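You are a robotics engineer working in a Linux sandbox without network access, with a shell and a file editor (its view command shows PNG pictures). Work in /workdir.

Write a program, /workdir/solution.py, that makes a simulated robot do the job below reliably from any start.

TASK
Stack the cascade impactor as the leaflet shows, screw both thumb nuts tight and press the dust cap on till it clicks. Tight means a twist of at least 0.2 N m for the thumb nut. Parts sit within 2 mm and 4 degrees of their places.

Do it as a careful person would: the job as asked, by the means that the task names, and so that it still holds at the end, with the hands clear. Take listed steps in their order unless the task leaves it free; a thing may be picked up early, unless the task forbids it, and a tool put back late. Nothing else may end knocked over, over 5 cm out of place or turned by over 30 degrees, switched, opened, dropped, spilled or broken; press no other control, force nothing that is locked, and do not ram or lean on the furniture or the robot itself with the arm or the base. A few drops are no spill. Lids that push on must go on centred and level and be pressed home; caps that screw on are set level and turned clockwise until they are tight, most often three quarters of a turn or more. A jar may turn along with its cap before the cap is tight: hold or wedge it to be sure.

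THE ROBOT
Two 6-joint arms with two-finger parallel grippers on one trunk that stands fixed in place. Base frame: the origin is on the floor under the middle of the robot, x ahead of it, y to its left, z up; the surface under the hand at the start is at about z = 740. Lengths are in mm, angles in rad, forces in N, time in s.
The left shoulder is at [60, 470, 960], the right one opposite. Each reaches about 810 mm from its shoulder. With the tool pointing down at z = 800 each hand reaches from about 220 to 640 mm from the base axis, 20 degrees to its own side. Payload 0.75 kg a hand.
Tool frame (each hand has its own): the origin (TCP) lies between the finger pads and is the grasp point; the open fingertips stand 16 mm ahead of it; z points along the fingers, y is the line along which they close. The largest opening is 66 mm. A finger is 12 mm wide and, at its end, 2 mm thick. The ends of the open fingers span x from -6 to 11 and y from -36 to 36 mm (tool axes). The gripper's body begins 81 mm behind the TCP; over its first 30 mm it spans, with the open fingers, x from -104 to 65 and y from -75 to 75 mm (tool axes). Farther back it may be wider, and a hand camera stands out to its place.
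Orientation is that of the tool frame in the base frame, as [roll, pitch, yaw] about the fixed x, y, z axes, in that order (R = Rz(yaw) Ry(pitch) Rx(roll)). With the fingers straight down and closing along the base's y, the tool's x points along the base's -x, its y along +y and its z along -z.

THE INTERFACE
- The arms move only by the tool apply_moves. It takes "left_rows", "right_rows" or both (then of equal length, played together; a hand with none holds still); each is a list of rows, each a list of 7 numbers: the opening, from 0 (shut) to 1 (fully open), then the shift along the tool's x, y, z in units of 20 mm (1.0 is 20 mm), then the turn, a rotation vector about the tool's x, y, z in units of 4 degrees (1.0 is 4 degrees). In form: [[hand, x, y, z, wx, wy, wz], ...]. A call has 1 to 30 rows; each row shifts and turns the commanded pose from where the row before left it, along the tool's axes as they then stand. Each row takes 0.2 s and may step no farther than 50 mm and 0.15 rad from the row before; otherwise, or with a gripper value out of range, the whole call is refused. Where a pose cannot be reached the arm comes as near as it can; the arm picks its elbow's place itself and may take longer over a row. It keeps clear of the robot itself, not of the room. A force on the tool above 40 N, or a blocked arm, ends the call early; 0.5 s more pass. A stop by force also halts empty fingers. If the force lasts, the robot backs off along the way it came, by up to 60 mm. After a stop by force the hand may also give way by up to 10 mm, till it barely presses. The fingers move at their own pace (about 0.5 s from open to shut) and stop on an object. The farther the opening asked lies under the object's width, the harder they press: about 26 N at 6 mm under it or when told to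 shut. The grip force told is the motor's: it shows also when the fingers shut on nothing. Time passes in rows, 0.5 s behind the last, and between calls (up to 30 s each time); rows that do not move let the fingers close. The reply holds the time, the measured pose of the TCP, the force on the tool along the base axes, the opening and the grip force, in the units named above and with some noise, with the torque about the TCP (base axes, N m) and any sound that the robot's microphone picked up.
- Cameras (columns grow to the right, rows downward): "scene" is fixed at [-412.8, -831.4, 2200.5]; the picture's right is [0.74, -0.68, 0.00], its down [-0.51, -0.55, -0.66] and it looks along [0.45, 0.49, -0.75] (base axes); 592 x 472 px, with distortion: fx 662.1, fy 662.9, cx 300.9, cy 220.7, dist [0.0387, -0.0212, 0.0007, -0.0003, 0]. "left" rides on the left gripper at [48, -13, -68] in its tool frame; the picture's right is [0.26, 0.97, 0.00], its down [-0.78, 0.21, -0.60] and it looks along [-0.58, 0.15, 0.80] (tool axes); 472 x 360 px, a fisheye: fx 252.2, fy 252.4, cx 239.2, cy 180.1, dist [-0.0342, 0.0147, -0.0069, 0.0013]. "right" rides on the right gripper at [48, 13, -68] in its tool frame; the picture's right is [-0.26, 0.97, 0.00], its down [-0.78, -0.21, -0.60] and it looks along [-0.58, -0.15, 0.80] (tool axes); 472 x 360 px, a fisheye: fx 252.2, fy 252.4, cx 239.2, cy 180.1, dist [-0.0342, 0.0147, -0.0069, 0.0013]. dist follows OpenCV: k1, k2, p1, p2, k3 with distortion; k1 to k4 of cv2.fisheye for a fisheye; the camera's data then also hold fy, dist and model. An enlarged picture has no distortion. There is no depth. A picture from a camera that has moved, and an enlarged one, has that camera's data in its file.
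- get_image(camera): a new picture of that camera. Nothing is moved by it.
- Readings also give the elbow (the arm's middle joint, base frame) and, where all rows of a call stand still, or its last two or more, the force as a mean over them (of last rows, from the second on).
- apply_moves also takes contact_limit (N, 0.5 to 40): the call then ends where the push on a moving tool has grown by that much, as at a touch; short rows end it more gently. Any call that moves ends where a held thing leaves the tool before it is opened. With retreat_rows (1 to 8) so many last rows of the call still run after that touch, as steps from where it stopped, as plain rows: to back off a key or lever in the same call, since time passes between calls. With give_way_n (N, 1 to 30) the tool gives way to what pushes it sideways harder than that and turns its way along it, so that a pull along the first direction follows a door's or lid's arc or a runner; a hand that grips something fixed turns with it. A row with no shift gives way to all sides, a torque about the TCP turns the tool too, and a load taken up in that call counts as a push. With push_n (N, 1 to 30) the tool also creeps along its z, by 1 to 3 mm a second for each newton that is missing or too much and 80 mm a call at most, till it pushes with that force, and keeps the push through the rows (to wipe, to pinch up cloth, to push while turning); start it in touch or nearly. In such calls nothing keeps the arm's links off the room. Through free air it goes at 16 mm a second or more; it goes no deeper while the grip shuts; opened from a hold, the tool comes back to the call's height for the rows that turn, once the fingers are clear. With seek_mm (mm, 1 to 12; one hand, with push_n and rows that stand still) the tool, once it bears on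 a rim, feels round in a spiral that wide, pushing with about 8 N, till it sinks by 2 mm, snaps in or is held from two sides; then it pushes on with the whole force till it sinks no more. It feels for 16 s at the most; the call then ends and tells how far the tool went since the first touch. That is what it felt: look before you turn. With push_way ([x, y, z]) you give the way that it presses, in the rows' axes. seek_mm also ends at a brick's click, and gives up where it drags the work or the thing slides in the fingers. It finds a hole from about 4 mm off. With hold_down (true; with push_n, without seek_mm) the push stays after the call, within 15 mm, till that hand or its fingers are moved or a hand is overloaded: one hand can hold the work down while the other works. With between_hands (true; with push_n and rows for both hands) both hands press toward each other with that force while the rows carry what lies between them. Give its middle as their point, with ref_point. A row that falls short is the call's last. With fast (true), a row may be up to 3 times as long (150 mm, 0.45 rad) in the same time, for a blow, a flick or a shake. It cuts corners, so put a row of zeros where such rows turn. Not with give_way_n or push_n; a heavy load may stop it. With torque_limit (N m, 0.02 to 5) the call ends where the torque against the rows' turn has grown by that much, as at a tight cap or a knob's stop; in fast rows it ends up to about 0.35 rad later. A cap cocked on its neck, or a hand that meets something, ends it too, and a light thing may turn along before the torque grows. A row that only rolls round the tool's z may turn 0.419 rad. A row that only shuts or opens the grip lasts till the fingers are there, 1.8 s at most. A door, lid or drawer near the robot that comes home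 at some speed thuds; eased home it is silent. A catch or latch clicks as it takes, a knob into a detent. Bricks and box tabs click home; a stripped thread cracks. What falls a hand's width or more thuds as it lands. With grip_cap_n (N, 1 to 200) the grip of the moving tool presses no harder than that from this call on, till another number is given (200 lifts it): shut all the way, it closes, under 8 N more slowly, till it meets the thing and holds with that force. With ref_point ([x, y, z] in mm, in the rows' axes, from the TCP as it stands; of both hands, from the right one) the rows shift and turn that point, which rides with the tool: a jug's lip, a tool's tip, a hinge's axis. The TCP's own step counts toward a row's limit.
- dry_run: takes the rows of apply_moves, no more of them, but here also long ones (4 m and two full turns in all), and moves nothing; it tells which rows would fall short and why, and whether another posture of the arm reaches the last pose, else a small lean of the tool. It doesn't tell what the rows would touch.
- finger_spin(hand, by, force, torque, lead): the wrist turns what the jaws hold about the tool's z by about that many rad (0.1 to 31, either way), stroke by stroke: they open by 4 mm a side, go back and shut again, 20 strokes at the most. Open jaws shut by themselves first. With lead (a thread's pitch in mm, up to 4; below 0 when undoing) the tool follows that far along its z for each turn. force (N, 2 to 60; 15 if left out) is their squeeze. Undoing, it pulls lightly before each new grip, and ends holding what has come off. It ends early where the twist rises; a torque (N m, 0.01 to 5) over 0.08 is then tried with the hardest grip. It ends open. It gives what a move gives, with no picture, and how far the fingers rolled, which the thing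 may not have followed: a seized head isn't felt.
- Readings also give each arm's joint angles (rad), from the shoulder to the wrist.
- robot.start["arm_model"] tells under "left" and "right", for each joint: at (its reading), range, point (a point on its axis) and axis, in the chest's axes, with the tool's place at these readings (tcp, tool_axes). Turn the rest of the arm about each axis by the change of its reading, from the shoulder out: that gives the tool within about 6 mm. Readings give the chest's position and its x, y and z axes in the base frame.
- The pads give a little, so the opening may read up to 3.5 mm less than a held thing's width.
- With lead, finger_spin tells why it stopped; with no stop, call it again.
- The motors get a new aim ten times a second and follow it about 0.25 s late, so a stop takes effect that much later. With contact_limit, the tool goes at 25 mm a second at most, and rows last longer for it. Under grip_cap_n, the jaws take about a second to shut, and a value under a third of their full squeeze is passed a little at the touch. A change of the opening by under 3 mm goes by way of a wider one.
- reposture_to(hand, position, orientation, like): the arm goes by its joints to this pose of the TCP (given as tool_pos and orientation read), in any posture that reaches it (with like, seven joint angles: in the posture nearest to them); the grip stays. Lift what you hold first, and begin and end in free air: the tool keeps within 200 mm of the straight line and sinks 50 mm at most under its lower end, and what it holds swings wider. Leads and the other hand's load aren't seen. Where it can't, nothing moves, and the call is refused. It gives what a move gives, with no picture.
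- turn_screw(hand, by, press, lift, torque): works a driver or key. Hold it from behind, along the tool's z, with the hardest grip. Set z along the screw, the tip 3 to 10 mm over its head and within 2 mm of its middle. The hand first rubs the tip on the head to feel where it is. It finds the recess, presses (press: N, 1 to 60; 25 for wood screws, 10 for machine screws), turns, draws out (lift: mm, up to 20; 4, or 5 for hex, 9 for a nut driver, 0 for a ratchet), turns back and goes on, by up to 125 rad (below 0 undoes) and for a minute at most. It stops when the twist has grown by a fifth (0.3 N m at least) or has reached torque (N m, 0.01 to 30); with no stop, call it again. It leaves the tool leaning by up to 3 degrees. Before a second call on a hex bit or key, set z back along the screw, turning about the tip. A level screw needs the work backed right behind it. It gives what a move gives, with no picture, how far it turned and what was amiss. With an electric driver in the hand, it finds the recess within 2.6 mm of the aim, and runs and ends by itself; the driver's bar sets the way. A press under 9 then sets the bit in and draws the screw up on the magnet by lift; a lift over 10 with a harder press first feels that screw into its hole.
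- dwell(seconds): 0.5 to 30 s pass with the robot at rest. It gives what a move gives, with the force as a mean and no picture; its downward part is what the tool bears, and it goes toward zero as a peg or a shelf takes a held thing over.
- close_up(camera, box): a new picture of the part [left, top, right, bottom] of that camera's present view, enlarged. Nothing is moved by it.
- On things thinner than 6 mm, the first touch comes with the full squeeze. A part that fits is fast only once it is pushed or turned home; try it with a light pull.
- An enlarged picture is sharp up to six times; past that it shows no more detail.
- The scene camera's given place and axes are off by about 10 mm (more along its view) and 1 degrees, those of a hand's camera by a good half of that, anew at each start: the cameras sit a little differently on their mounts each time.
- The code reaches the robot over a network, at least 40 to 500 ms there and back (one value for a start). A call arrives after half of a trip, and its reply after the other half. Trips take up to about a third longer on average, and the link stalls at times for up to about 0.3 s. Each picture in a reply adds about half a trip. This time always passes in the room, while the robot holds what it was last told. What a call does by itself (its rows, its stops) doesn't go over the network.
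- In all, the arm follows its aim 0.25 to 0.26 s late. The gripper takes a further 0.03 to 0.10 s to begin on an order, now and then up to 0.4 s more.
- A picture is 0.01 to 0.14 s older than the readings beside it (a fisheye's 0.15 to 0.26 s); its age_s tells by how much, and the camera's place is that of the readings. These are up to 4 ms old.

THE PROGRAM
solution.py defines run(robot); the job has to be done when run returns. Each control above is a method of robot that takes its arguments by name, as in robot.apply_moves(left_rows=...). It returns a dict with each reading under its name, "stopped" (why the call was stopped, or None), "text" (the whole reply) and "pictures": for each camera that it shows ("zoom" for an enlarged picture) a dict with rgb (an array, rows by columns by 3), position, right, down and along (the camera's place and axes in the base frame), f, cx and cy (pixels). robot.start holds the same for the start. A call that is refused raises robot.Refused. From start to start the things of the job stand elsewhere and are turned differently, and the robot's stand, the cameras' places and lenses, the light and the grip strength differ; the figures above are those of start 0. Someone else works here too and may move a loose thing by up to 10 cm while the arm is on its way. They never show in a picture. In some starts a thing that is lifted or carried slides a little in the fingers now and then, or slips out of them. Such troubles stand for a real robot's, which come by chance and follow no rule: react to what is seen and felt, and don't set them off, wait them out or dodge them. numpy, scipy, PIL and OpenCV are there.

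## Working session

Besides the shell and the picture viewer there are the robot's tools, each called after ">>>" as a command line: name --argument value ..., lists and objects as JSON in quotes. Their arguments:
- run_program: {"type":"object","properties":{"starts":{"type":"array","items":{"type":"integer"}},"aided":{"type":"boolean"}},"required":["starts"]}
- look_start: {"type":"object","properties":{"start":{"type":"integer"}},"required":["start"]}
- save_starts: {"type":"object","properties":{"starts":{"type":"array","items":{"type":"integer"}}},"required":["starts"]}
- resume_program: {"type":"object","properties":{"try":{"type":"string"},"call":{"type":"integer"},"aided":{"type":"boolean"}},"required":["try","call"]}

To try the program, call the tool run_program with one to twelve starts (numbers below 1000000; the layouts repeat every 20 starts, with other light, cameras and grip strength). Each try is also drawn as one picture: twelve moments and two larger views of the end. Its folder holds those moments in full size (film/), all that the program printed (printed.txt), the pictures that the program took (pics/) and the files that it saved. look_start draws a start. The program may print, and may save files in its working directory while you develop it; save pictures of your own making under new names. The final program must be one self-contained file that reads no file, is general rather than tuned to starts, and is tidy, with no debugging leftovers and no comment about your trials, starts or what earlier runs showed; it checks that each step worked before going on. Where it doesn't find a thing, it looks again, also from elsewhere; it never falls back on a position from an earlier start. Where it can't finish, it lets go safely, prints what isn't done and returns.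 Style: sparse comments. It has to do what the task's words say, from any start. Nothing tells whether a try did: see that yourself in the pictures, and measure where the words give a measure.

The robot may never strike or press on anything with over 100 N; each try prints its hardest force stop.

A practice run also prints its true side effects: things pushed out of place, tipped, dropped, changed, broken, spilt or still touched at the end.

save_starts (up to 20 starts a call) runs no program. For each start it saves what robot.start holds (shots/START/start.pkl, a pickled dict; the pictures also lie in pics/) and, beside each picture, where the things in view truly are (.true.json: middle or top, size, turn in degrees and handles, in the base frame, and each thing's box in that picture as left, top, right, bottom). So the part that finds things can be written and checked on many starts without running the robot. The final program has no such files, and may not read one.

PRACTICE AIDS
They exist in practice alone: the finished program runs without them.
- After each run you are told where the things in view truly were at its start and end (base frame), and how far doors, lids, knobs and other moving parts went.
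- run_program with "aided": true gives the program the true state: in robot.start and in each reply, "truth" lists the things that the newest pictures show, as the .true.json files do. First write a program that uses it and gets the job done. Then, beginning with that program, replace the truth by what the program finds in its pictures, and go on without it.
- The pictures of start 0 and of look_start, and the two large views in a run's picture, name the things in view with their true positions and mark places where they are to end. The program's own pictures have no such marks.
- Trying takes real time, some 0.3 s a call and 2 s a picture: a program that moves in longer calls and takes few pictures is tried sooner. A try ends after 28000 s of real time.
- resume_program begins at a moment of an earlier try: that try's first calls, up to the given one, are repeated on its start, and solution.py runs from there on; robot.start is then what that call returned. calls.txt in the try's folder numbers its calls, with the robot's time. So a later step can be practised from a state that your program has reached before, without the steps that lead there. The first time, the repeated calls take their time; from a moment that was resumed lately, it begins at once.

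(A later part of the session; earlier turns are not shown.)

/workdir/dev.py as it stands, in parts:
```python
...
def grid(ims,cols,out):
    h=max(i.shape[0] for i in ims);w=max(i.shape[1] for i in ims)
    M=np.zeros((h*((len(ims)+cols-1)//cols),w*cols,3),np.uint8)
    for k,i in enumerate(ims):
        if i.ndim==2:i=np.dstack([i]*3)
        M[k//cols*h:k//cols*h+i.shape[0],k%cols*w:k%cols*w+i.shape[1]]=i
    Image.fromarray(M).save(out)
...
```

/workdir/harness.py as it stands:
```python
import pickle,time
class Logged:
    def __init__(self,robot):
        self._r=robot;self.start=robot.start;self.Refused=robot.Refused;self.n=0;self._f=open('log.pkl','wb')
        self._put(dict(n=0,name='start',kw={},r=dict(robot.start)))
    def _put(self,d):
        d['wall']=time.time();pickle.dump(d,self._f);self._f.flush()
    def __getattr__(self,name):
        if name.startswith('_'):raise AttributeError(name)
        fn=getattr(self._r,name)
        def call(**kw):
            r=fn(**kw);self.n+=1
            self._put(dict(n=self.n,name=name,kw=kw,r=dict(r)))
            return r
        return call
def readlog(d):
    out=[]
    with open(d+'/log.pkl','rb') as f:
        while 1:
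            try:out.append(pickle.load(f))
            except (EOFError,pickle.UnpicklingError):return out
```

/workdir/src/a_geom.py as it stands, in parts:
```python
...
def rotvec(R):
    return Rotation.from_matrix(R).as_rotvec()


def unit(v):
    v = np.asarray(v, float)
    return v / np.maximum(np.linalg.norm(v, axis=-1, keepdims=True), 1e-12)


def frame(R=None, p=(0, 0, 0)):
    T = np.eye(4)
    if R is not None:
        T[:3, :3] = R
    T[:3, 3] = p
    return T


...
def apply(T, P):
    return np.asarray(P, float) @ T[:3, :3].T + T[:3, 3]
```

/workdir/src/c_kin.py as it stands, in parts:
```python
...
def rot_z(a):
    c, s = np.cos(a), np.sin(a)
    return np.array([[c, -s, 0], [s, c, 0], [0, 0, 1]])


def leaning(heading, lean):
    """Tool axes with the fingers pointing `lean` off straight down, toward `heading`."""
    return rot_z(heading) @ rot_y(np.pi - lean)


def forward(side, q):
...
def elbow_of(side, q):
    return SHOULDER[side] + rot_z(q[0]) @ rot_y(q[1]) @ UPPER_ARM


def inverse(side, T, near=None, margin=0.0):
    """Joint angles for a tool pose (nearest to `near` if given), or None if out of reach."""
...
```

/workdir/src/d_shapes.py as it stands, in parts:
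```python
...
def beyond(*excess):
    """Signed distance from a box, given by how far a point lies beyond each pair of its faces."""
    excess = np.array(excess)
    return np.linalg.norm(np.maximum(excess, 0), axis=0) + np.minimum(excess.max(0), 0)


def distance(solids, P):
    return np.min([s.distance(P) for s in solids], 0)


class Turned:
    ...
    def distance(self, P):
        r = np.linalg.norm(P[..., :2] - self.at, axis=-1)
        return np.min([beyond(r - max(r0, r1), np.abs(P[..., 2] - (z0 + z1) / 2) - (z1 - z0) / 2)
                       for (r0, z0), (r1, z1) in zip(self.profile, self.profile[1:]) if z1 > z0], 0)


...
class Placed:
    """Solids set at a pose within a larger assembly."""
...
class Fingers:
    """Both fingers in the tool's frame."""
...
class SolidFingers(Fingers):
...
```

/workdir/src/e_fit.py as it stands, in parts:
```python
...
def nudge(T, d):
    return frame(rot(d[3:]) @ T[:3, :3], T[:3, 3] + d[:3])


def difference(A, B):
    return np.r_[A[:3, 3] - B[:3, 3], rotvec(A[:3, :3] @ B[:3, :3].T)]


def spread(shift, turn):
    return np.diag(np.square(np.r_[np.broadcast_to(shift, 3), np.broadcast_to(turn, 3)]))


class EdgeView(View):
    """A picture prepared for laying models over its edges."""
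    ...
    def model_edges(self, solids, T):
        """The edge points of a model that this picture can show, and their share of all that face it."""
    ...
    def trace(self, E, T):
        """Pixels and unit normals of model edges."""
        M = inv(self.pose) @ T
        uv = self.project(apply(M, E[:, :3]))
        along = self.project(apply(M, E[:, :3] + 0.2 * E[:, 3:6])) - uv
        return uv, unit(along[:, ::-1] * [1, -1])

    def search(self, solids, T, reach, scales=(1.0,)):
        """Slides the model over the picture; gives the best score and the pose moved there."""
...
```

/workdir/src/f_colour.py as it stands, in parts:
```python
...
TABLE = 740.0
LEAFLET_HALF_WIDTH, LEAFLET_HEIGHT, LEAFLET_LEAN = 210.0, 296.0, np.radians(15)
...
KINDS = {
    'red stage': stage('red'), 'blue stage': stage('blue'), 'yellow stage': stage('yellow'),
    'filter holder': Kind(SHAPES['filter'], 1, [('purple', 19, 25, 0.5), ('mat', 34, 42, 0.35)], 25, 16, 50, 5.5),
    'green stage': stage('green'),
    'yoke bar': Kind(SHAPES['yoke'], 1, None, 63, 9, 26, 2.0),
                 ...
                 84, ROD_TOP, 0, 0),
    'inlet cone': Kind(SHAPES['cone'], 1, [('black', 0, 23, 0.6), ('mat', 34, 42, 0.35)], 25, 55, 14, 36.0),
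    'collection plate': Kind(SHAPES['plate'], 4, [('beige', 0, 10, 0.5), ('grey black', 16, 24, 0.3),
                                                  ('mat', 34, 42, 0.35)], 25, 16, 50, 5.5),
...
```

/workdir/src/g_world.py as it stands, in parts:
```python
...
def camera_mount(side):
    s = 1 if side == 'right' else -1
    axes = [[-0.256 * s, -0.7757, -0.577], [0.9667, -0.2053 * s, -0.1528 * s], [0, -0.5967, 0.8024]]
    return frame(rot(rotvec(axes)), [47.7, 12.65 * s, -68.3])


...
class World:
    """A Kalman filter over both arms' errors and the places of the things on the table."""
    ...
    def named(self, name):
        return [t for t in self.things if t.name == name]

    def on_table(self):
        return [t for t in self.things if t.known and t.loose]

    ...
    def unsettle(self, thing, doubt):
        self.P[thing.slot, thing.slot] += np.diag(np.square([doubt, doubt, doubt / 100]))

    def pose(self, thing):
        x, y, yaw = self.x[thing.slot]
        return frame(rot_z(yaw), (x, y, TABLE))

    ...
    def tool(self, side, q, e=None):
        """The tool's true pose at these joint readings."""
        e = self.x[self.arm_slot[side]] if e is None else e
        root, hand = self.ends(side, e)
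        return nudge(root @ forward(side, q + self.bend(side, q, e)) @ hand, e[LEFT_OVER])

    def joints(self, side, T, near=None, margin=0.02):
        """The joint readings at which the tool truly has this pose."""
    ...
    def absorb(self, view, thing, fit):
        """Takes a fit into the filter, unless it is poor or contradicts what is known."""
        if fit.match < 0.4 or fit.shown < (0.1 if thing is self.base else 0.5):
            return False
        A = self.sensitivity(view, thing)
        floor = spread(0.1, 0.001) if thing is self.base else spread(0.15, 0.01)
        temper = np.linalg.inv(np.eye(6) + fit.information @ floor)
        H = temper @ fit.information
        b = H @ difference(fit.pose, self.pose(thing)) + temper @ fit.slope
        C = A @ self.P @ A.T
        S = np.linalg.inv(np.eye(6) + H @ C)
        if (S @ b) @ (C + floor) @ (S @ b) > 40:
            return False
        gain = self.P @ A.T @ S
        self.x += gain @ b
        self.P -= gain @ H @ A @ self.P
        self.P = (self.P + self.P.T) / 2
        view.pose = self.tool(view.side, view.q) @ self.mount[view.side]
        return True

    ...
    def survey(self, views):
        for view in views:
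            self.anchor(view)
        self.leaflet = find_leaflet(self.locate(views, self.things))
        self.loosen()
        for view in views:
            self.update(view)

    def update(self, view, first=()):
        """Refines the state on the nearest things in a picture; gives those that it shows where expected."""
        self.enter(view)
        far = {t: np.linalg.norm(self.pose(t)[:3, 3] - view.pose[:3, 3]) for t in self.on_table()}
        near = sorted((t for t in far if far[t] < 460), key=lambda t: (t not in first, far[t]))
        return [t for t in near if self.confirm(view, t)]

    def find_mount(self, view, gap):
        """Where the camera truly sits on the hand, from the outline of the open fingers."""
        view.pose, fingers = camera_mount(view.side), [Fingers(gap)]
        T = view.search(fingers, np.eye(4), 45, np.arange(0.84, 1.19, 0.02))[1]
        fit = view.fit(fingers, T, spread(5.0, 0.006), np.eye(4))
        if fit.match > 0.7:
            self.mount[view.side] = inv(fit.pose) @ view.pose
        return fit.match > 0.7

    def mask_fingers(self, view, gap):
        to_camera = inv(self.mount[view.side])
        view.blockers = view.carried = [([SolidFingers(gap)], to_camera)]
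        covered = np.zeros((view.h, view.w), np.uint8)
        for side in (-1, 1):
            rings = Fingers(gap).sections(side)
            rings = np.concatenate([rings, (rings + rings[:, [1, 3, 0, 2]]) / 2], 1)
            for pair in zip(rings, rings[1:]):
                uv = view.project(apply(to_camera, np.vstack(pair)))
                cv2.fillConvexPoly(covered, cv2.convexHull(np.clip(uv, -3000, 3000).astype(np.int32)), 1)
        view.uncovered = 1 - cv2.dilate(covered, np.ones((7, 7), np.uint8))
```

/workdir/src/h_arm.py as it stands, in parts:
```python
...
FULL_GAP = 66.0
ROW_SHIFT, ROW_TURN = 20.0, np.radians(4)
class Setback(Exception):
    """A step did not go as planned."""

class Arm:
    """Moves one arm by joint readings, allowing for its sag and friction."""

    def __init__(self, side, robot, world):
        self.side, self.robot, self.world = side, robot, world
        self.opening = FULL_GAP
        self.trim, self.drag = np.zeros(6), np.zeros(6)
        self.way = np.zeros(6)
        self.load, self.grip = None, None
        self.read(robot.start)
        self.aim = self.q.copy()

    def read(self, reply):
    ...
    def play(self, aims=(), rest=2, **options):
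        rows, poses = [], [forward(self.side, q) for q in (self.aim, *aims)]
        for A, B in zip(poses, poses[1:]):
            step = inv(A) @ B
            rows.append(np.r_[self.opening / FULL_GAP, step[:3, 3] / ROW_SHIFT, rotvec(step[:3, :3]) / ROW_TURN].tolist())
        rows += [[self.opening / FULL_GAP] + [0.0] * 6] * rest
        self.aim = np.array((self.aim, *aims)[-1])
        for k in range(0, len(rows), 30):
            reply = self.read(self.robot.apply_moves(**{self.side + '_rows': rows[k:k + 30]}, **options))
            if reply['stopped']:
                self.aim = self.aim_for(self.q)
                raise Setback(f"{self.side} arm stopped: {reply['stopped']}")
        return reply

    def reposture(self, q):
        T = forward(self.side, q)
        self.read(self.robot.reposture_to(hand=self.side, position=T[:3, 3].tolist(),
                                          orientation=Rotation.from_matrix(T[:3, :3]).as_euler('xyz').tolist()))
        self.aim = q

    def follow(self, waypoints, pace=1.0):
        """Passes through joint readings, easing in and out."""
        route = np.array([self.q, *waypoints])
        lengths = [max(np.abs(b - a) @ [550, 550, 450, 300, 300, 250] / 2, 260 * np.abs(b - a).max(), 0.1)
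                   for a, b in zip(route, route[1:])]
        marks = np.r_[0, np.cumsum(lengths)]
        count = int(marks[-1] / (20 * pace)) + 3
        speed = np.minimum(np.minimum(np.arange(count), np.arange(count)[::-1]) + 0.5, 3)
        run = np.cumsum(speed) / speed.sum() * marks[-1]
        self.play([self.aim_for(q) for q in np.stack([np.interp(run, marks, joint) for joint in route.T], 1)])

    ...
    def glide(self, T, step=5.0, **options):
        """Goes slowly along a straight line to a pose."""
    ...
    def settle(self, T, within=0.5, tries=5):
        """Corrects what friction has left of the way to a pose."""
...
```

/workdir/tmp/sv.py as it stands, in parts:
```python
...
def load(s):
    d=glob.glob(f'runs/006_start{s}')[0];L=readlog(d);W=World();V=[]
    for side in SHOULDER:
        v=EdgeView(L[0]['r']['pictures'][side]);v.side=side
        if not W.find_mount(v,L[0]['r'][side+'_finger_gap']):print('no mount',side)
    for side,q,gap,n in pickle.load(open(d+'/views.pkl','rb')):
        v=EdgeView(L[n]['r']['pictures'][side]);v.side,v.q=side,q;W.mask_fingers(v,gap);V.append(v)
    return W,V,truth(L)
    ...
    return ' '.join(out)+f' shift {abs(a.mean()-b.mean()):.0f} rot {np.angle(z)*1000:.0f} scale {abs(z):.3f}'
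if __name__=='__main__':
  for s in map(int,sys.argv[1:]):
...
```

```bash
cd /workdir && export OMP_NUM_THREADS=1 && python3 - <<'E'
s=open('src/g_world.py').read()
s=s.replace('''        temper = ''','''        sight = fit.pose[:3, 3] - view.pose[:3, 3]
        floor[:3, :3] += (np.outer(sight, sight) * (0.35 / thing.kind.radius) ** 2 + 0.2**2 * np.eye(3)) * (sight @ sight) / view.f[0] ** 2
        temper = ''')
open('src/g_world.py','w').write(s)
E
(python3 tmp/sv.py 20 21 22 23 24 > tmp/o1.txt 2>&1 &  python3 tmp/sv.py 25 26 27 28 29; wait); cat tmp/o1.txt
cat > src/i_plan.py <<'E'
from h_arm import *
import itertools

STAND_FRONT, STAND_TOP = 178.0, 840.0
LEAST_WRIST_BEND = 0.33


def prism(outline, y_from, y_to, spacing=11.0):
    """Points over a body with this (x, z) outline."""
    outline = np.array(outline, float)
    rim = np.vstack([np.linspace(a, b, int(np.linalg.norm(b - a) / spacing) + 1, endpoint=False)
                     for a, b in zip(outline, np.roll(outline, -1, 0))])
    ys = np.linspace(y_from, y_to, int((y_to - y_from) / spacing) + 2)
    return np.array([(x, y, z) for x, z in rim for y in ys] +
                    [(x, y, z) for x, z in (rim[::2] + rim.mean(0)) / 2 for y in (y_from, y_to)])


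def hand_body(side):
    y = 15 if side == 'right' else -15
    return np.vstack([prism([(-20, -70), (20, -70), (20, -100), (-20, -100)], -76, 76),
                      prism([(42, -77), (55, -67), (70, -86), (55, -98), (25, -110)], y - 11, y + 11),
                      prism([(-20, -90), (-105, -97), (-118, -119), (-80, -142), (-25, -125)], -29, 29),
                      prism([(-28, -110), (28, -110), (28, -225), (-28, -225)], -30, 30, 20)])


def finger_points(gap):
    sections = np.concatenate([Fingers(gap).sections(side) for side in (-1, 1)], 1)
    return np.vstack([sections, (sections[1:] + sections[:-1]) / 2]).reshape(-1, 3)


def outline_points(solids):
    return np.vstack([s.fixed[::4, :3] for s in solids])


class Planner:
    """Keeps one arm, and what it holds, clear of the room."""

    def __init__(self, arm):
        self.arm, self.world = arm, arm.world
        self.body = hand_body(arm.side)

    def cloud(self, gap, load=None, grip=None):
        held = [apply(grip, outline_points(load.solids))] if load else []
        return np.vstack([self.body, finger_points(gap), *held])

    def reach(self, T, margin=0.03):
        q = self.world.joints(self.arm.side, T, margin=margin)
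        return q if q is not None and q[4] > LEAST_WRIST_BEND else None

    def clearance(self, postures, cloud, ignore=(), table=True):
        world, side = self.world, self.arm.side
        P, girth = [], []
        for q in postures:
            T = world.tool(side, q)
            P += [apply(T, cloud), np.linspace(apply(T, (0, 0, -HAND_LENGTH)), elbow_of(side, q), 12)]
            girth += [np.zeros(len(cloud)), np.full(12, 45.0)]
        P, girth = np.vstack(P), np.concatenate(girth)
        x, y, z = apply(inv(world.leaflet), P).T
        face = z * np.sin(LEAFLET_LEAN) - x * np.cos(LEAFLET_LEAN)
        gaps = [beyond(face - 8, np.abs(y) - LEAFLET_HALF_WIDTH - 12, z - LEAFLET_HEIGHT, x - 120) - girth,
                beyond(P[:, 0] - STAND_FRONT, P[:, 2] - STAND_TOP) - girth]
        if table:
            gaps.append(P[:, 2] - TABLE - girth)
        for thing in world.on_table():
            T = world.pose(thing)
            near = P[:, 2] - girth < TABLE + thing.kind.height + 70
            near &= np.hypot(P[:, 0] - T[0, 3], P[:, 1] - T[1, 3]) - girth < thing.kind.radius + 30
            if thing not in ignore and near.any():
                gaps.append(distance(thing.solids, apply(inv(T), P[near])) - girth[near])
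        return min(g.min() for g in gaps)

    def route(self, goal, margin=14.0):
        """Joint waypoints to the goal by the shortest way that stays clear."""
        arm = self.arm
        cloud = self.cloud(max(arm.gap, arm.opening), arm.load, arm.grip)
        nodes = [arm.q, goal, arm.rest]
        for q in (arm.q, goal, (arm.q + goal) / 2):
            T = self.world.tool(arm.side, q)
            inward = unit((SHOULDER[arm.side] - T[:3, 3]) * [1, 1, 0])
            for rise, shift in itertools.product((0, 35, 80, 150, 230), (0, 90 * inward, -70 * T[:3, 2] * [1, 1, 0])):
                via = self.reach(frame(T[:3, :3], T[:3, 3] + rise * UP + shift))
                if via is not None and self.clearance([via], cloud) > margin:
                    nodes.append(via)
        ends = [min(self.clearance([q], cloud) - 2, margin) for q in nodes[:2]]
        length = np.array([[joint_distance(a, b) for b in nodes] for a in nodes])
        slack = {}

        def spare(i, j):
            if (i, j) not in slack:
                wanted = min([margin] + [ends[k] for k in (i, j) if k < 2])
                slack[i, j] = self.clearance(np.linspace(nodes[i], nodes[j], int(length[i, j] / 12) + 2), cloud) - wanted
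            return slack[i, j]

        paths = [(0, *vias, 1) for n in range(3) for vias in itertools.permutations(range(2, len(nodes)), n)]
        for path in sorted(paths, key=lambda p: sum(length[leg] + 10 for leg in zip(p, p[1:]))):
            if all(spare(*leg) >= 0 for leg in zip(path, path[1:])):
                return [nodes[k] for k in path[1:]]
        raise Setback(f'no free way for the {arm.side} arm')
E
python3 - <<'E'
s=open('/workdir/src/h_arm.py').read()
s=s.replace('''class Arm:''','''def joint_distance(a, b):
    """Roughly how far the hand's parts move between two postures, in mm."""
    return max(np.linalg.norm((b - a) * [500, 450, 350, 200, 250, 150]), 0.1)


class Arm:''')
s=s.replace('''        lengths = [max(np.abs(b - a) @ [550, 550, 450, 300, 300, 250] / 2, 260 * np.abs(b - a).max(), 0.1)
                   for a, b in zip(route, route[1:])]
        marks = np.r_[0, np.cumsum(lengths)]
        count = int(marks[-1] / (20 * pace)) + 3
''','''        marks = np.cumsum([0] + [joint_distance(a, b) for a, b in zip(route, route[1:])])
        count = int(marks[-1] / step) + 3
''').replace("pace=1.0","step=25.0")
s=s.replace('''        rows, poses = [], [forward(self.side, q) for q in (self.aim, *aims)]
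        for A, B in zip(poses, poses[1:]):
            step = inv(A) @ B
            rows.append(np.r_[self.opening / FULL_GAP, step[:3, 3] / ROW_SHIFT, rotvec(step[:3, :3]) / ROW_TURN].tolist())
        rows += [[self.opening / FULL_GAP] + [0.0] * 6] * rest
        self.aim = np.array((self.aim, *aims)[-1])
''','''        rows, hand = [], float(np.clip(self.opening / FULL_GAP, 0, 1))
        for aim in aims:
            stride = difference(forward(self.side, aim), forward(self.side, self.aim))
            parts = int(max(np.linalg.norm(stride[:3]) / 45, np.linalg.norm(stride[3:]) / 0.135)) + 1
            for q in np.linspace(self.aim, aim, parts + 1)[1:]:
                step = inv(forward(self.side, self.aim)) @ forward(self.side, q)
                rows.append(np.r_[hand, step[:3, 3] / ROW_SHIFT, rotvec(step[:3, :3]) / ROW_TURN].tolist())
                self.aim = q
        rows += [[hand] + [0.0] * 6] * rest
''')
s=s.replace("        self.load, self.grip = None, None\n","        self.load, self.grip = None, None\n        self.outward = np.sign(SHOULDER[side][1])\n        self.rest = inverse(side, frame(leaning(-0.6 * self.outward, -0.2), (300, 420 * self.outward, 1010)))\n")
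open('/workdir/src/h_arm.py','w').write(s)
E
```

```text
25 1.7 1.7 2.1 1.0 1.9 0.5 1.7 1.4 1.3 0.8 0.2 0.5 1.0 0.4 1.0 shift 4 rot 2 scale 0.996 10.7 leaflet [2. 0.] 0
26 2.7 blue stage:8 2.4 1.7 1.2 0.4 0.9 1.2 1.5 1.6 0.7 1.6 2.3 1.8 3.1 shift 5 rot 1 scale 0.992 10.8 leaflet [ 0. -3.] 1
27 1.4 1.7 0.9 1.3 2.0 1.0 1.0 0.5 1.5 0.7 1.1 1.8 1.8 1.5 1.3 shift 3 rot -12 scale 0.995 10.4 leaflet [-4.  6.] 0
28 1.0 1.9 2.2 1.2 1.8 0.6 1.5 0.9 1.4 0.5 0.1 1.8 1.4 0.6 1.2 shift 4 rot -6 scale 0.996 9.9 leaflet [-6. 10.] 0
29 1.8 2.8 3.7 1.7 1.7 1.1 1.3 1.3 1.4 1.5 0.9 2.3 1.8 1.6 1.7 shift 6 rot -4 scale 0.992 10.0 leaflet [-10.   4.] 0
20 2.6 2.7 2.1 2.0 1.9 1.0 1.2 1.0 2.2 0.3 2.1 0.5 1.9 0.9 2.3 shift 3 rot -8 scale 0.994 11.0 leaflet [0. 6.] -1
21 2.0 0.8 2.8 2.9 1.2 1.6 2.0 0.4 1.7 1.6 1.1 1.4 2.8 1.1 1.2 shift 4 rot -0 scale 0.993 10.1 leaflet [-4.  2.] 0
22 1.8 3.3 3.1 1.4 2.0 0.6 1.2 0.8 2.9 0.7 1.2 1.1 2.4 1.2 1.5 shift 4 rot -8 scale 0.994 9.6 leaflet [4. 2.] 0
23 0.6 2.6 2.3 1.8 2.0 0.8 2.0 1.4 0.9 0.5 0.2 1.7 0.7 1.1 2.7 shift 5 rot 2 scale 0.994 10.2 leaflet [ 4. -1.] -1
24 0.5 0.9 1.8 1.3 2.2 0.8 1.2 1.8 0.1 0.9 1.3 1.4 2.0 0.7 1.1 shift 4 rot 2 scale 0.996 10.6 leaflet [-8.  0.] 0
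```

```bash
cd /workdir && export OMP_NUM_THREADS=1 && cat > src/j_hand.py <<'E'
from i_plan import *
from harness import note  # dev

PAD = np.array([3.7, 0.0, 8.0])
Grasp = namedtuple('Grasp', 'cost hand heading lean')


def grip_pose(kind, place, heading, lean):
    R = leaning(heading, lean)
    lowest = min((R @ (x, 0, FINGERTIP))[2] for x in FINGER[0, 1:3])
    return frame(R, place + np.r_[-(R @ PAD)[:2], kind.tip_height - lowest])


def backed(T, back, up):
    """A tool pose drawn back against its heading, and raised."""
    return frame(T[:3, :3], T[:3, 3] - back * unit(np.cross(T[:3, 1], UP)) + up * UP)


def hover(T, scale=1.0):
    return backed(T, 60 * scale * max(-T[2, 0], 0), 42 * scale * -T[2, 2])


def tilt(T):
    return np.arccos(np.clip(T[2, 2], -1, 1))


class Hand(Planner):
    """One arm with its camera: looks, picks and sets down."""

    def look(self, *first):
        arm, world = self.arm, self.world
        view = self.view = arm.look()
        world.mask_fingers(view, arm.gap)
        if arm.load:
            self.watch_load(view)
        before = arm.pose  # dev
        seen = world.update(view, first)
        note('look', arm.side, [t.name for t in first if t not in seen], len(seen), difference(arm.pose, before) * [1, 1, 1, 1e3, 1e3, 1e3], view=view, hand=self)  # dev
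        return all(t in seen for t in first)

    def watch_load(self, view):
        arm, mount = self.arm, self.world.mount[self.arm.side]
        view.pose = mount
        start = view.search(arm.load.solids, arm.grip, 14, (0.97, 1.0, 1.03))[1]
        fit = view.fit(arm.load.solids, start, spread(2.0, 0.05), arm.grip, (4, 3, 2, 1.5, 1, 1))
        note('load', round(fit.match, 2), round(fit.shown, 2), difference(fit.pose, arm.grip) * [1, 1, 1, 57.3, 57.3, 57.3], arm.gap)  # dev
        if fit.match > 0.3:
            arm.grip = fit.pose
        view.carried.append((arm.load.solids, inv(mount) @ arm.grip))

    def travel(self, T):
        goal = self.reach(T, 0.0)
        if goal is None:
            raise Setback(f'{self.arm.side} arm cannot reach {np.round(T[:3, 3])}')
        self.arm.follow(self.route(goal), 18.0 if self.arm.load else 28.0)

    def park(self):
        if joint_distance(self.arm.q, self.arm.rest) > 30:
            self.arm.follow(self.route(self.arm.rest), 28.0)

    def rate(self, poses, cloud, ignore=(), least=3.0):
        """What it costs to pass through these poses; infinite if out of reach or too tight."""
        postures = [self.reach(T) for T in poses]
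        if any(q is None for q in postures):
            return np.inf
        room = self.clearance(np.linspace(postures[0], postures[-1], 4), cloud, ignore, table=False)
        if room < least:
            return np.inf
        q = postures[-1]
        return (10 / min(room, 20) + 0.2 * abs(q[3]) + 0.1 * abs(q[5]) + 3 * max(0.7 - q[4], 0)
                + 2 * max(0.9 - q[2], 0) + 2 * max(q[2] - 2.4, 0))

    def grasps(self, thing, T, lean):
        """Ways to take a thing that stands at this pose."""
        headings = np.radians(np.arange(-180, 180, 10))
        if thing.name == 'yoke bar':
            headings = np.arctan2(T[1, 0], T[0, 0]) + np.array([0, np.pi])
        cloud = self.cloud(self.wide(thing))
        poses = [grip_pose(thing.kind, T[:3, 3], heading, lean) for heading in headings]
        found = [Grasp(self.rate([hover(G), G], cloud, [thing]), self, h, lean) for G, h in zip(poses, headings)]
        return sorted((g for g in found if g.cost < np.inf), key=lambda g: g.cost)

    def wide(self, thing):
        return min(thing.kind.width + 20, FULL_GAP)

    def pick(self, thing, grasp):
        arm, world = self.arm, self.world

        def goal():
            return grip_pose(thing.kind, world.pose(thing)[:3, 3], grasp.heading, grasp.lean)

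        arm.opening = self.wide(thing)
        self.travel(hover(goal(), 1.3))
        world.unsettle(thing, 1.5)
        if not self.look(thing):
            raise Setback(f'the {thing.name} is not where it was')
        arm.glide(backed(goal(), 0, 4), 7.0)
        if not self.look(thing):
            raise Setback(f'the {thing.name} is not between the fingers')
        arm.glide(goal())
        arm.settle(goal(), np.array([1.0, 1.0, 0.7]), 3)
        note('at grip', difference(arm.pose, goal()) * [1, 1, 1, 1e3, 1e3, 1e3])  # dev
        self.look(thing)  # dev
        arm.opening = thing.kind.width - 10
        arm.play(rest=2)
        arm.load, arm.grip, thing.loose = thing, inv(arm.pose) @ world.pose(thing), False
        arm.grip[1, 3] = 0
        self.look()  # dev
        arm.glide(backed(arm.pose, 0, 36), 7.0)
        self.look()

    def carrying(self, T, heading, lean):
        """The tool pose that brings the load upright to this pose."""
        R, grip = leaning(heading, lean), self.arm.grip
        R = rot(np.cross(R @ grip[:3, 2], UP)) @ R
        R = rot(np.cross(R @ grip[:3, 2], UP)) @ R
        if self.arm.load.name == 'yoke bar':
            x, y, _ = T[:3, :3].T @ R @ grip[:3, 0]
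            R = rot_z(-np.arctan(y / x)) @ R
        return frame(R, T[:3, 3] - R @ grip[:3, 3])

    def release(self):
        self.arm.opening = self.arm.load.kind.width + 5
        self.arm.play(rest=2)
        self.arm.load = None
E
cat > src/k_job.py <<'E'
from j_hand import *

STACK = ['filter holder', 'collection plate', 'blue stage', 'collection plate', 'green stage', 'collection plate',
         'yellow stage', 'collection plate', 'red stage', 'inlet cone']
SPIGOT = 4.0
# Where each hand looks from: x, y outward, z, heading inward, lean.
OUTLOOKS = [(380, 440, 1000, 1.5, -0.45), (420, 330, 1000, 1.2, -0.3), (300, 300, 1000, 1.6, -0.3),
            (410, 170, 1010, 1.4, -0.2), (310, 120, 1010, 1.6, -0.15), (360, 30, 1020, 1.5, 0.0)]


class Job:
    def __init__(self, robot):
        self.robot, self.world = robot, World()
        self.hands = [Hand(Arm(side, robot, self.world)) for side in SHOULDER]
        self.level = CUP_TOP - SPIGOT
        self.done = 0

    def prepare(self):
        for hand in self.hands:
            hand.arm.reposture(hand.arm.rest)
        views = []
        for hand in self.hands:
            arm, own = hand.arm, []
            for x, y, z, heading, lean in OUTLOOKS:
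                arm.follow([inverse(arm.side, frame(leaning(-heading * arm.outward, lean), (x, y * arm.outward, z)))], 35.0)
                own.append(arm.look())
            arm.follow([arm.rest], 35.0)
            self.world.find_mount(own)
            views += own
        for view in views:
            self.world.mask_fingers(view, view.gap)
        self.world.survey(views)

    def seat(self):
        return self.world.pose(self.world.base) @ frame(None, self.level * UP)

    def deliveries(self, hand, thing, lean):
        seat, found = self.seat(), []
        across = np.arctan2(seat[1, 1], seat[0, 1])
        cloud = hand.cloud(thing.kind.width + 5)
        for side, skew in itertools.product((0, np.pi), (0, -0.09, 0.09, -0.18, 0.18)):
            G = grip_pose(thing.kind, seat[:3, 3], across + side + skew, lean)
            cost = hand.rate([backed(G, 60, 16), backed(G, 0, 14), G], cloud, least=1.5)
            found.append(Grasp(cost, hand, across + side + skew, lean))
        return sorted((g for g in found if g.cost < np.inf), key=lambda g: g.cost)

    def stack(self, name):
        world, plans = self.world, []
        things = [t for t in world.named(name) if t in world.on_table()]
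        for lean in np.radians([45, 50, 55]):
            for hand in self.hands:
                for put in self.deliveries(hand, things[0], lean)[:1]:
                    plans += [(take.cost + put.cost, thing, take, put) for thing in things
                              for take in hand.grasps(thing, world.pose(thing), lean)[:1]]
            if plans:
                break
        cost, thing, take, put = min(plans, key=lambda plan: plan[0])
        hand, arm = take.hand, take.hand.arm
        note('==', name, arm.side, round(take.cost, 1), round(put.cost, 1), np.degrees([take.heading, put.heading, put.lean]))  # dev
        for other in self.hands:
            if other is not hand:
                other.park()
        hand.pick(thing, take)

        def goal(back, up):
            return backed(hand.carrying(self.seat(), put.heading, put.lean), back, up)

        hand.travel(goal(60, 16))
        hand.look(world.base)
        arm.glide(goal(0, 11), 6.0)
        hand.look(world.base)
        arm.glide(goal(0, 6.5))
        arm.settle(goal(0, 6.5), np.array([0.6, 0.6, 2.0]))
        hand.look(world.base)
        note('above', difference(arm.pose, goal(0, 0)) * [1, 1, 1, 1e3, 1e3, 1e3], arm.force)  # dev
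        arm.glide(goal(0, -0.5), 2.0)
        hand.look(world.base)
        note('down', difference(arm.pose, goal(0, 0)) * [1, 1, 1, 1e3, 1e3, 1e3], arm.force)  # dev
        away = goal(60, 16)
        hand.release()
        world.base.solids.append(Placed(thing.solids, frame(None, self.level * UP)))
        self.level += thing.kind.height - SPIGOT
        hand.look(world.base)
        arm.glide(away, 8.0)
        hand.look(world.base)
E
python3 - <<'E'
s=open('/workdir/src/g_world.py').read()
a=s.index('    def find_mount');b=s.index('    def mask_fingers')
s=s[:a]+'''    def find_mount(self, views):
        """Where the camera truly sits on the hand, from the outline of the open fingers."""
        nominal, fits = camera_mount(views[0].side), []
        for view in views:
            view.pose, fingers = nominal, [Fingers(view.gap)]
            T = view.search(fingers, np.eye(4), 45, np.arange(0.84, 1.19, 0.02))[1]
            fits.append(view.fit(fingers, T, spread(5.0, 0.006), np.eye(4)))
        best = max(f.match for f in fits)
        shift = np.median([difference(f.pose, np.eye(4)) for f in fits if f.match >= 0.9 * best], 0)
        self.mount[views[0].side] = inv(nudge(np.eye(4), shift)) @ nominal

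'''+s[b:]
open('/workdir/src/g_world.py','w').write(s)
E
cat >> harness.py <<'E'
CUR=[None]
def note(*a,view=None,hand=None):
    import numpy as np
    r=CUR[0]
    if r is None:
        print(*a);return
    with np.printoptions(precision=1,suppress=True,linewidth=220):
        with open('out.txt','a') as f:print(r.n,*a,file=f)
    if view is not None:
        w=hand.world
        with open('looks.pkl','ab') as f:
            pickle.dump(dict(n=r.n,side=view.side,q=view.q,gap=view.gap,pose=view.pose,mount=w.mount[view.side],
              things=[(t.name,w.pose(t)) for t in w.on_table()],stack=[(getattr(s,'name',None),s.pose) for s in w.base.solids[4:]],
              load=(hand.arm.load.name,hand.arm.grip) if hand.arm.load else None),f)
class P(pickle.Pickler):
    def persistent_id(self,o):return 'robot' if isinstance(o,Logged) else None
def save(job,tag):
    with open(f'state_{tag}_{CUR[0].n}.pkl','wb') as f:P(f).dump(job)
def restore(path,robot=None):
    u=pickle.Unpickler(open(path,'rb'));u.persistent_load=lambda pid:robot
    return u.load()
E
sed -i "s/self.n=0;self._f=/self.n=0;CUR[0]=self;self._f=/" harness.py
cat > solution.py <<'E'
import sys;sys.path[:0]=['/workdir/src','/workdir']
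from harness import *
from k_job import *
def run(robot):
    robot=Logged(robot);job=Job(robot)
    job.prepare();save(job,0)
    for k,name in enumerate(STACK[:3]):
        job.stack(name);save(job,k+1)
E
python3 -c "import solution"
```

```text
(no output)
```

>>> run_program --starts '[33]' --aided true

```text
start 33: the program crashed; ended at 194 s after 87 calls; force stops 1, the hardest at 40 N; side effects: none; picture: runs/009_start33/film.png
truly, at the start (base frame, mm): impactor base middle [410.0, 20.0, 834.0], turned -90.0 degrees; filter holder middle [447.0, -222.0, 748.0], turned 15.0 degrees; collection plate middle [335.0, -272.0, 748.0], turned 35.0 degrees; jet stage middle [529.0, 314.0, 749.0], turned -139.0 degrees; collection plate middle [418.0, 238.0, 748.0], turned -135.0 degrees; jet stage middle [285.0, -120.0, 749.0], turned 82.0 degrees; collection plate middle [391.0, 157.0, 748.0], turned 6.0 degrees; jet stage middle [282.0, 240.0, 749.0], turned 23.0 degrees; collection plate middle [369.0, 333.0, 748.0], turned -74.0 degrees; jet stage middle [440.0, -104.0, 749.0], turned 164.0 degrees; inlet cone middle [462.0, 154.0, 767.0], turned -99.0 degrees; yoke bar middle [292.0, 11.0, 744.0], turned -59.0 degrees; thumb nut middle [488.0, -11.0, 747.0], turned -38.0 degrees; thumb nut middle [380.0, -134.0, 747.0], turned 88.0 degrees; dust cap middle [313.0, -345.0, 748.0], turned -77.0 degrees; leaflet middle [583.0, 20.0, 888.0], turned -90.0 degrees
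truly, at the end (base frame, mm): impactor base middle [412.0, 22.0, 834.0], turned -91.0 degrees; filter holder middle [412.0, 21.0, 783.0], turned -106.0 degrees; collection plate middle [411.0, 21.0, 794.0], turned -145.0 degrees; jet stage middle [529.0, 314.0, 749.0], turned -139.0 degrees; collection plate middle [418.0, 238.0, 748.0], turned -135.0 degrees; jet stage middle [285.0, -120.0, 749.0], turned 82.0 degrees; collection plate middle [391.0, 157.0, 748.0], turned 6.0 degrees; jet stage middle [282.0, 240.0, 749.0], turned 23.0 degrees; collection plate middle [369.0, 333.0, 748.0], turned -74.0 degrees; jet stage middle [440.0, -104.0, 749.0], turned 164.0 degrees; inlet cone middle [462.0, 154.0, 767.0], turned -99.0 degrees; yoke bar middle [292.0, 11.0, 744.0], turned -59.0 degrees; thumb nut middle [488.0, -11.0, 747.0], turned -38.0 degrees; thumb nut middle [380.0, -134.0, 747.0], turned 88.0 degrees; dust cap middle [313.0, -345.0, 748.0], turned -77.0 degrees; leaflet middle [583.0, 20.0, 888.0], turned -90.0 degrees
Traceback (most recent call last):
  File "solution.py", line 8, in run
    job.stack(name);save(job,k+1)
    ~~~~~~~~~^^^^^^
  File "/workdir/src/k_job.py", line 63, in stack
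    hand.pick(thing, take)
    ~~~~~~~~~^^^^^^^^^^^^^
  File "/workdir/src/j_hand.py", line 93, in pick
    self.travel(hover(goal(), 1.3))
    ~~~~~~~~~~~^^^^^^^^^^^^^^^^^^^^
  File "/workdir/src/j_hand.py", line 55, in travel
    self.arm.follow(self.route(goal), 18.0 if self.arm.load else 28.0)
    ~~~~~~~~~~~~~~~^^^^^^^^^^^^^^^^^^^^^^^^^^^^^^^^^^^^^^^^^^^^^^^^^^^
  File "/workdir/src/h_arm.py", line 83, in follow
    self.play([self.aim_for(q) for q in np.stack([np.interp(run, marks, joint) for joint in route.T], 1)])
    ~~~~~~~~~^^^^^^^^^^^^^^^^^^^^^^^^^^^^^^^^^^^^^^^^^^^^^^^^^^^^^^^^^^^^^^^^^^^^^^^^^^^^^^^^^^^^^^^^^^^^^
  File "/workdir/src/h_arm.py", line 67, in play
    raise Setback(f"{self.side} arm stopped: {reply['stopped']}")
h_arm.Setback: left arm stopped: stopped in row 29 (left hand): the force on the tool passed its limit at 40 N (the readings are from after the stop); the commanded pose is now the measured one
```

```bash
cd /workdir && cat runs/009*/out.txt
```

```text
28 == filter holder right 0.9 5.0 [120.    0.1  50. ]
30 look right [] 6 [ 0.6 -3.8 -6.  -1.7 -0.   6.2]
32 look right [] 6 [-0.2  0.  -0.6 -0.4  4.8 -0.2]
35 at grip [-0.6 -0.1 -0.5 -2.1  0.4 -2.9]
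36 look right [] 5 [ 0.2  0.2 -0.   2.1 -0.4  0.4]
38 load 0.65 0.92 [-0.2 -3.6 -1.2 -0.1  1.4  0.1] 48.1
38 look right [] 4 [ 0.2 -0.3  0.2  1.   0.6  0.9]
40 load 0.65 0.92 [ 0.   0.   0.1 -0.1  0.   0.1] 48.1
40 look right [] 1 [ 0.2 -0.3 -0.2 -0.7 -0.8 -0. ]
44 load 0.68 0.93 [ 0.1  0.5  0.2  0.3 -0.1 -0.3] 48.1
44 look right [] 6 [-1.8  2.3  0.4 -1.  -3.8  6.9]
46 load 0.66 0.93 [ 0.4 -0.2 -0.6 -0.2  0.1  0.2] 48.1
46 look right ['base'] 2 [-0.2 -0.  -0.6 -1.2  0.6  1. ]
49 load 0.6 0.93 [-0.2 -0.3  0.3 -0.2  1.   0.2] 48.1
49 look right ['base'] 2 [-0.  -0.1 -0.2 -0.8 -0.   0.1]
49 above [ 0.7 -0.2  6.1  3.6 17.8  8. ] [ 0.6  1.1 -1. ]
51 load 0.62 0.93 [-0.   0.   0.  -0.  -0.   0.1] 48.1
51 look right ['base'] 2 [ 0.1 -0.1  0.1 -0.  -0.   0.2]
51 down [  0.8   0.5   6.1   7.6 -10.1  -3.5] [-1.6 -0.3  3.3]
53 look right ['base'] 2 [-0.1 -0.1 -0.1 -0.3  0.2 -0.1]
55 look right ['base'] 5 [ 0.1  0.1  0.8  1.4 -0.4 -1.2]
55 == collection plate right 0.8 5.0 [-180.     0.1   50. ]
58 look right [] 5 [ 1.2 -1.2 -0.8  4.5 -0.9  1. ]
60 look right [] 3 [ 0.2  0.4 -0.5 -2.2 -1.1 -0.3]
61 at grip [ 0.4 -0.3  0.3  3.5  1.8  1.4]
62 look right [] 2 [ 0.1  0.1 -0.1  0.5 -0.6  0.1]
64 load 0.67 0.93 [-0.4 -3.2 -0.3  0.2  0.5 -0.2] 48.4
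64 look right [] 2 [ 0.1  0.  -0.1 -1.  -0.6 -0. ]
66 load 0.7 0.93 [-0.1 -0.1  0.1  0.1 -0.  -0.1] 48.4
66 look right [] 2 [-0.3 -0.   0.5  1.2  0.8  0.7]
70 load 0.44 0.95 [-3.2 -0.  -0.2 -0.3  0.6  0.4] 48.5
70 look right ['base'] 5 [-0.8 -0.2  0.8  1.2 -1.6  0.1]
72 load 0.38 0.92 [ 2.6  0.2  0.1 -0.2  0.6  0.2] 48.5
72 look right ['base'] 2 [-0.   0.  -0.5 -1.7  0.8  0.8]
78 load 0.41 0.92 [ 0.9 -0.   0.2  0.8  1.  -1. ] 48.5
78 look right ['base'] 2 [-0.   0.1 -0.1 -0.1  0.1  0. ]
78 above [ -0.2   0.8   7.  -15.5  12.9   4.3] [ 0.7 -0.7  0.7]
80 load 0.58 0.93 [ 1.1 -0.3  1.1  0.1  0.7 -0.2] 48.5
80 look right ['base'] 2 [-0.  -0.1 -0.  -0.6  0.3 -0.1]
80 down [ 1.1  0.9  2.8  5.7  3.2 -4.4] [-1.3 -0.9  2.9]
82 look right ['base'] 2 [ 0.1  0.  -0.1 -0.3  0.2 -0.1]
84 look right [] 6 [-0.4 -1.  -0.4  2.9 -0.3  1. ]
84 == blue stage left 0.9 5.1 [-120.     0.1   50. ]
```

```bash
cd /workdir && export OMP_NUM_THREADS=1 && cat > show.py <<'E'
# show.py RUN n1 n2 ... [-r raw] [-s scale] [-c cols] [-g gain] [-b l,t,r,b]
import sys;sys.path.insert(0,'/workdir')
from dev import *
from harness import *
from k_job import *
def looks(d):
    out={}
    with open(d+'/looks.pkl','rb') as f:
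        while 1:
            try:x=pickle.load(f);out[x['n']]=x
            except EOFError:return out
def rundir(k):return sorted(glob.glob(f'/workdir/runs/{k}*'))[0] if not os.path.isdir(f'/workdir/runs/{k}') else f'/workdir/runs/{k}'
def items(k):
    it=[]
    for name,T in k['things']:
        so=list(KINDS[name].solids)
        if name=='base':so+=[Placed(KINDS[n].solids,P) for n,(_,P) in zip(STACK[:10]+['yoke bar','thumb nut','thumb nut','dust cap'],k['stack'])]
        it.append((so,T))
    if k['load']:it.append((KINDS[k['load'][0]].solids,k['pose']@inv(k['mount'])@k['load'][1]))
    return it
def draw(v,it,scale,gain):
    im=cv2.resize((255*(v.rgb/255.)**(1/gain)).astype(np.uint8),None,fx=scale,fy=scale,interpolation=cv2.INTER_CUBIC)
    base=list(v.blockers)
    for so,T in it:
        v.blockers=base+[(s,inv(v.pose)@U) for s,U in it if s is not so]
        E=v.model_edges(so,T)[0]
        for p in v.trace(E,T)[0]:
            x,y=np.round((p+.5)*scale-.5).astype(int);im[y:y+1+(scale>2),x:x+1+(scale>2)]=(255,0,255) if so is not it[-1][0] else (255,255,0)
    return im
if __name__=='__main__':
    a=sys.argv[1:];o=dict(s=1.5,c=2,g=1.2,b=None);raw='-r' in a
    if raw:a.remove('-r')
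    for k in list(o):
        if '-'+k in a:i=a.index('-'+k);o[k]=eval(a[i+1]);del a[i:i+2]
    d=rundir(a[0]);L=readlog(d);K=looks(d) if os.path.exists(d+'/looks.pkl') else {};ims=[]
    for n in map(int,a[1:]):
        v=EdgeView(list(L[n]['r']['pictures'].values())[0]);it=[]
        if n in K and not raw:
            k=K[n];v.pose=k['pose'];v.blockers=[([SolidFingers(k['gap'])],inv(k['mount']))];it=items(k)
        im=draw(v,it,o['s'],o['g'])
        if o['b']:l,t,r,b=[int(x*o['s']) for x in o['b']];im=im[t:b,l:r].copy()
        cv2.putText(im,str(n),(5,18),0,.6,(255,255,0),2);ims.append(im)
    grid(ims,o['c'],'/workdir/tmp/a.png')
E
python3 show.py 009 30 36 40 44 51 55
```

```text
(no output)
```

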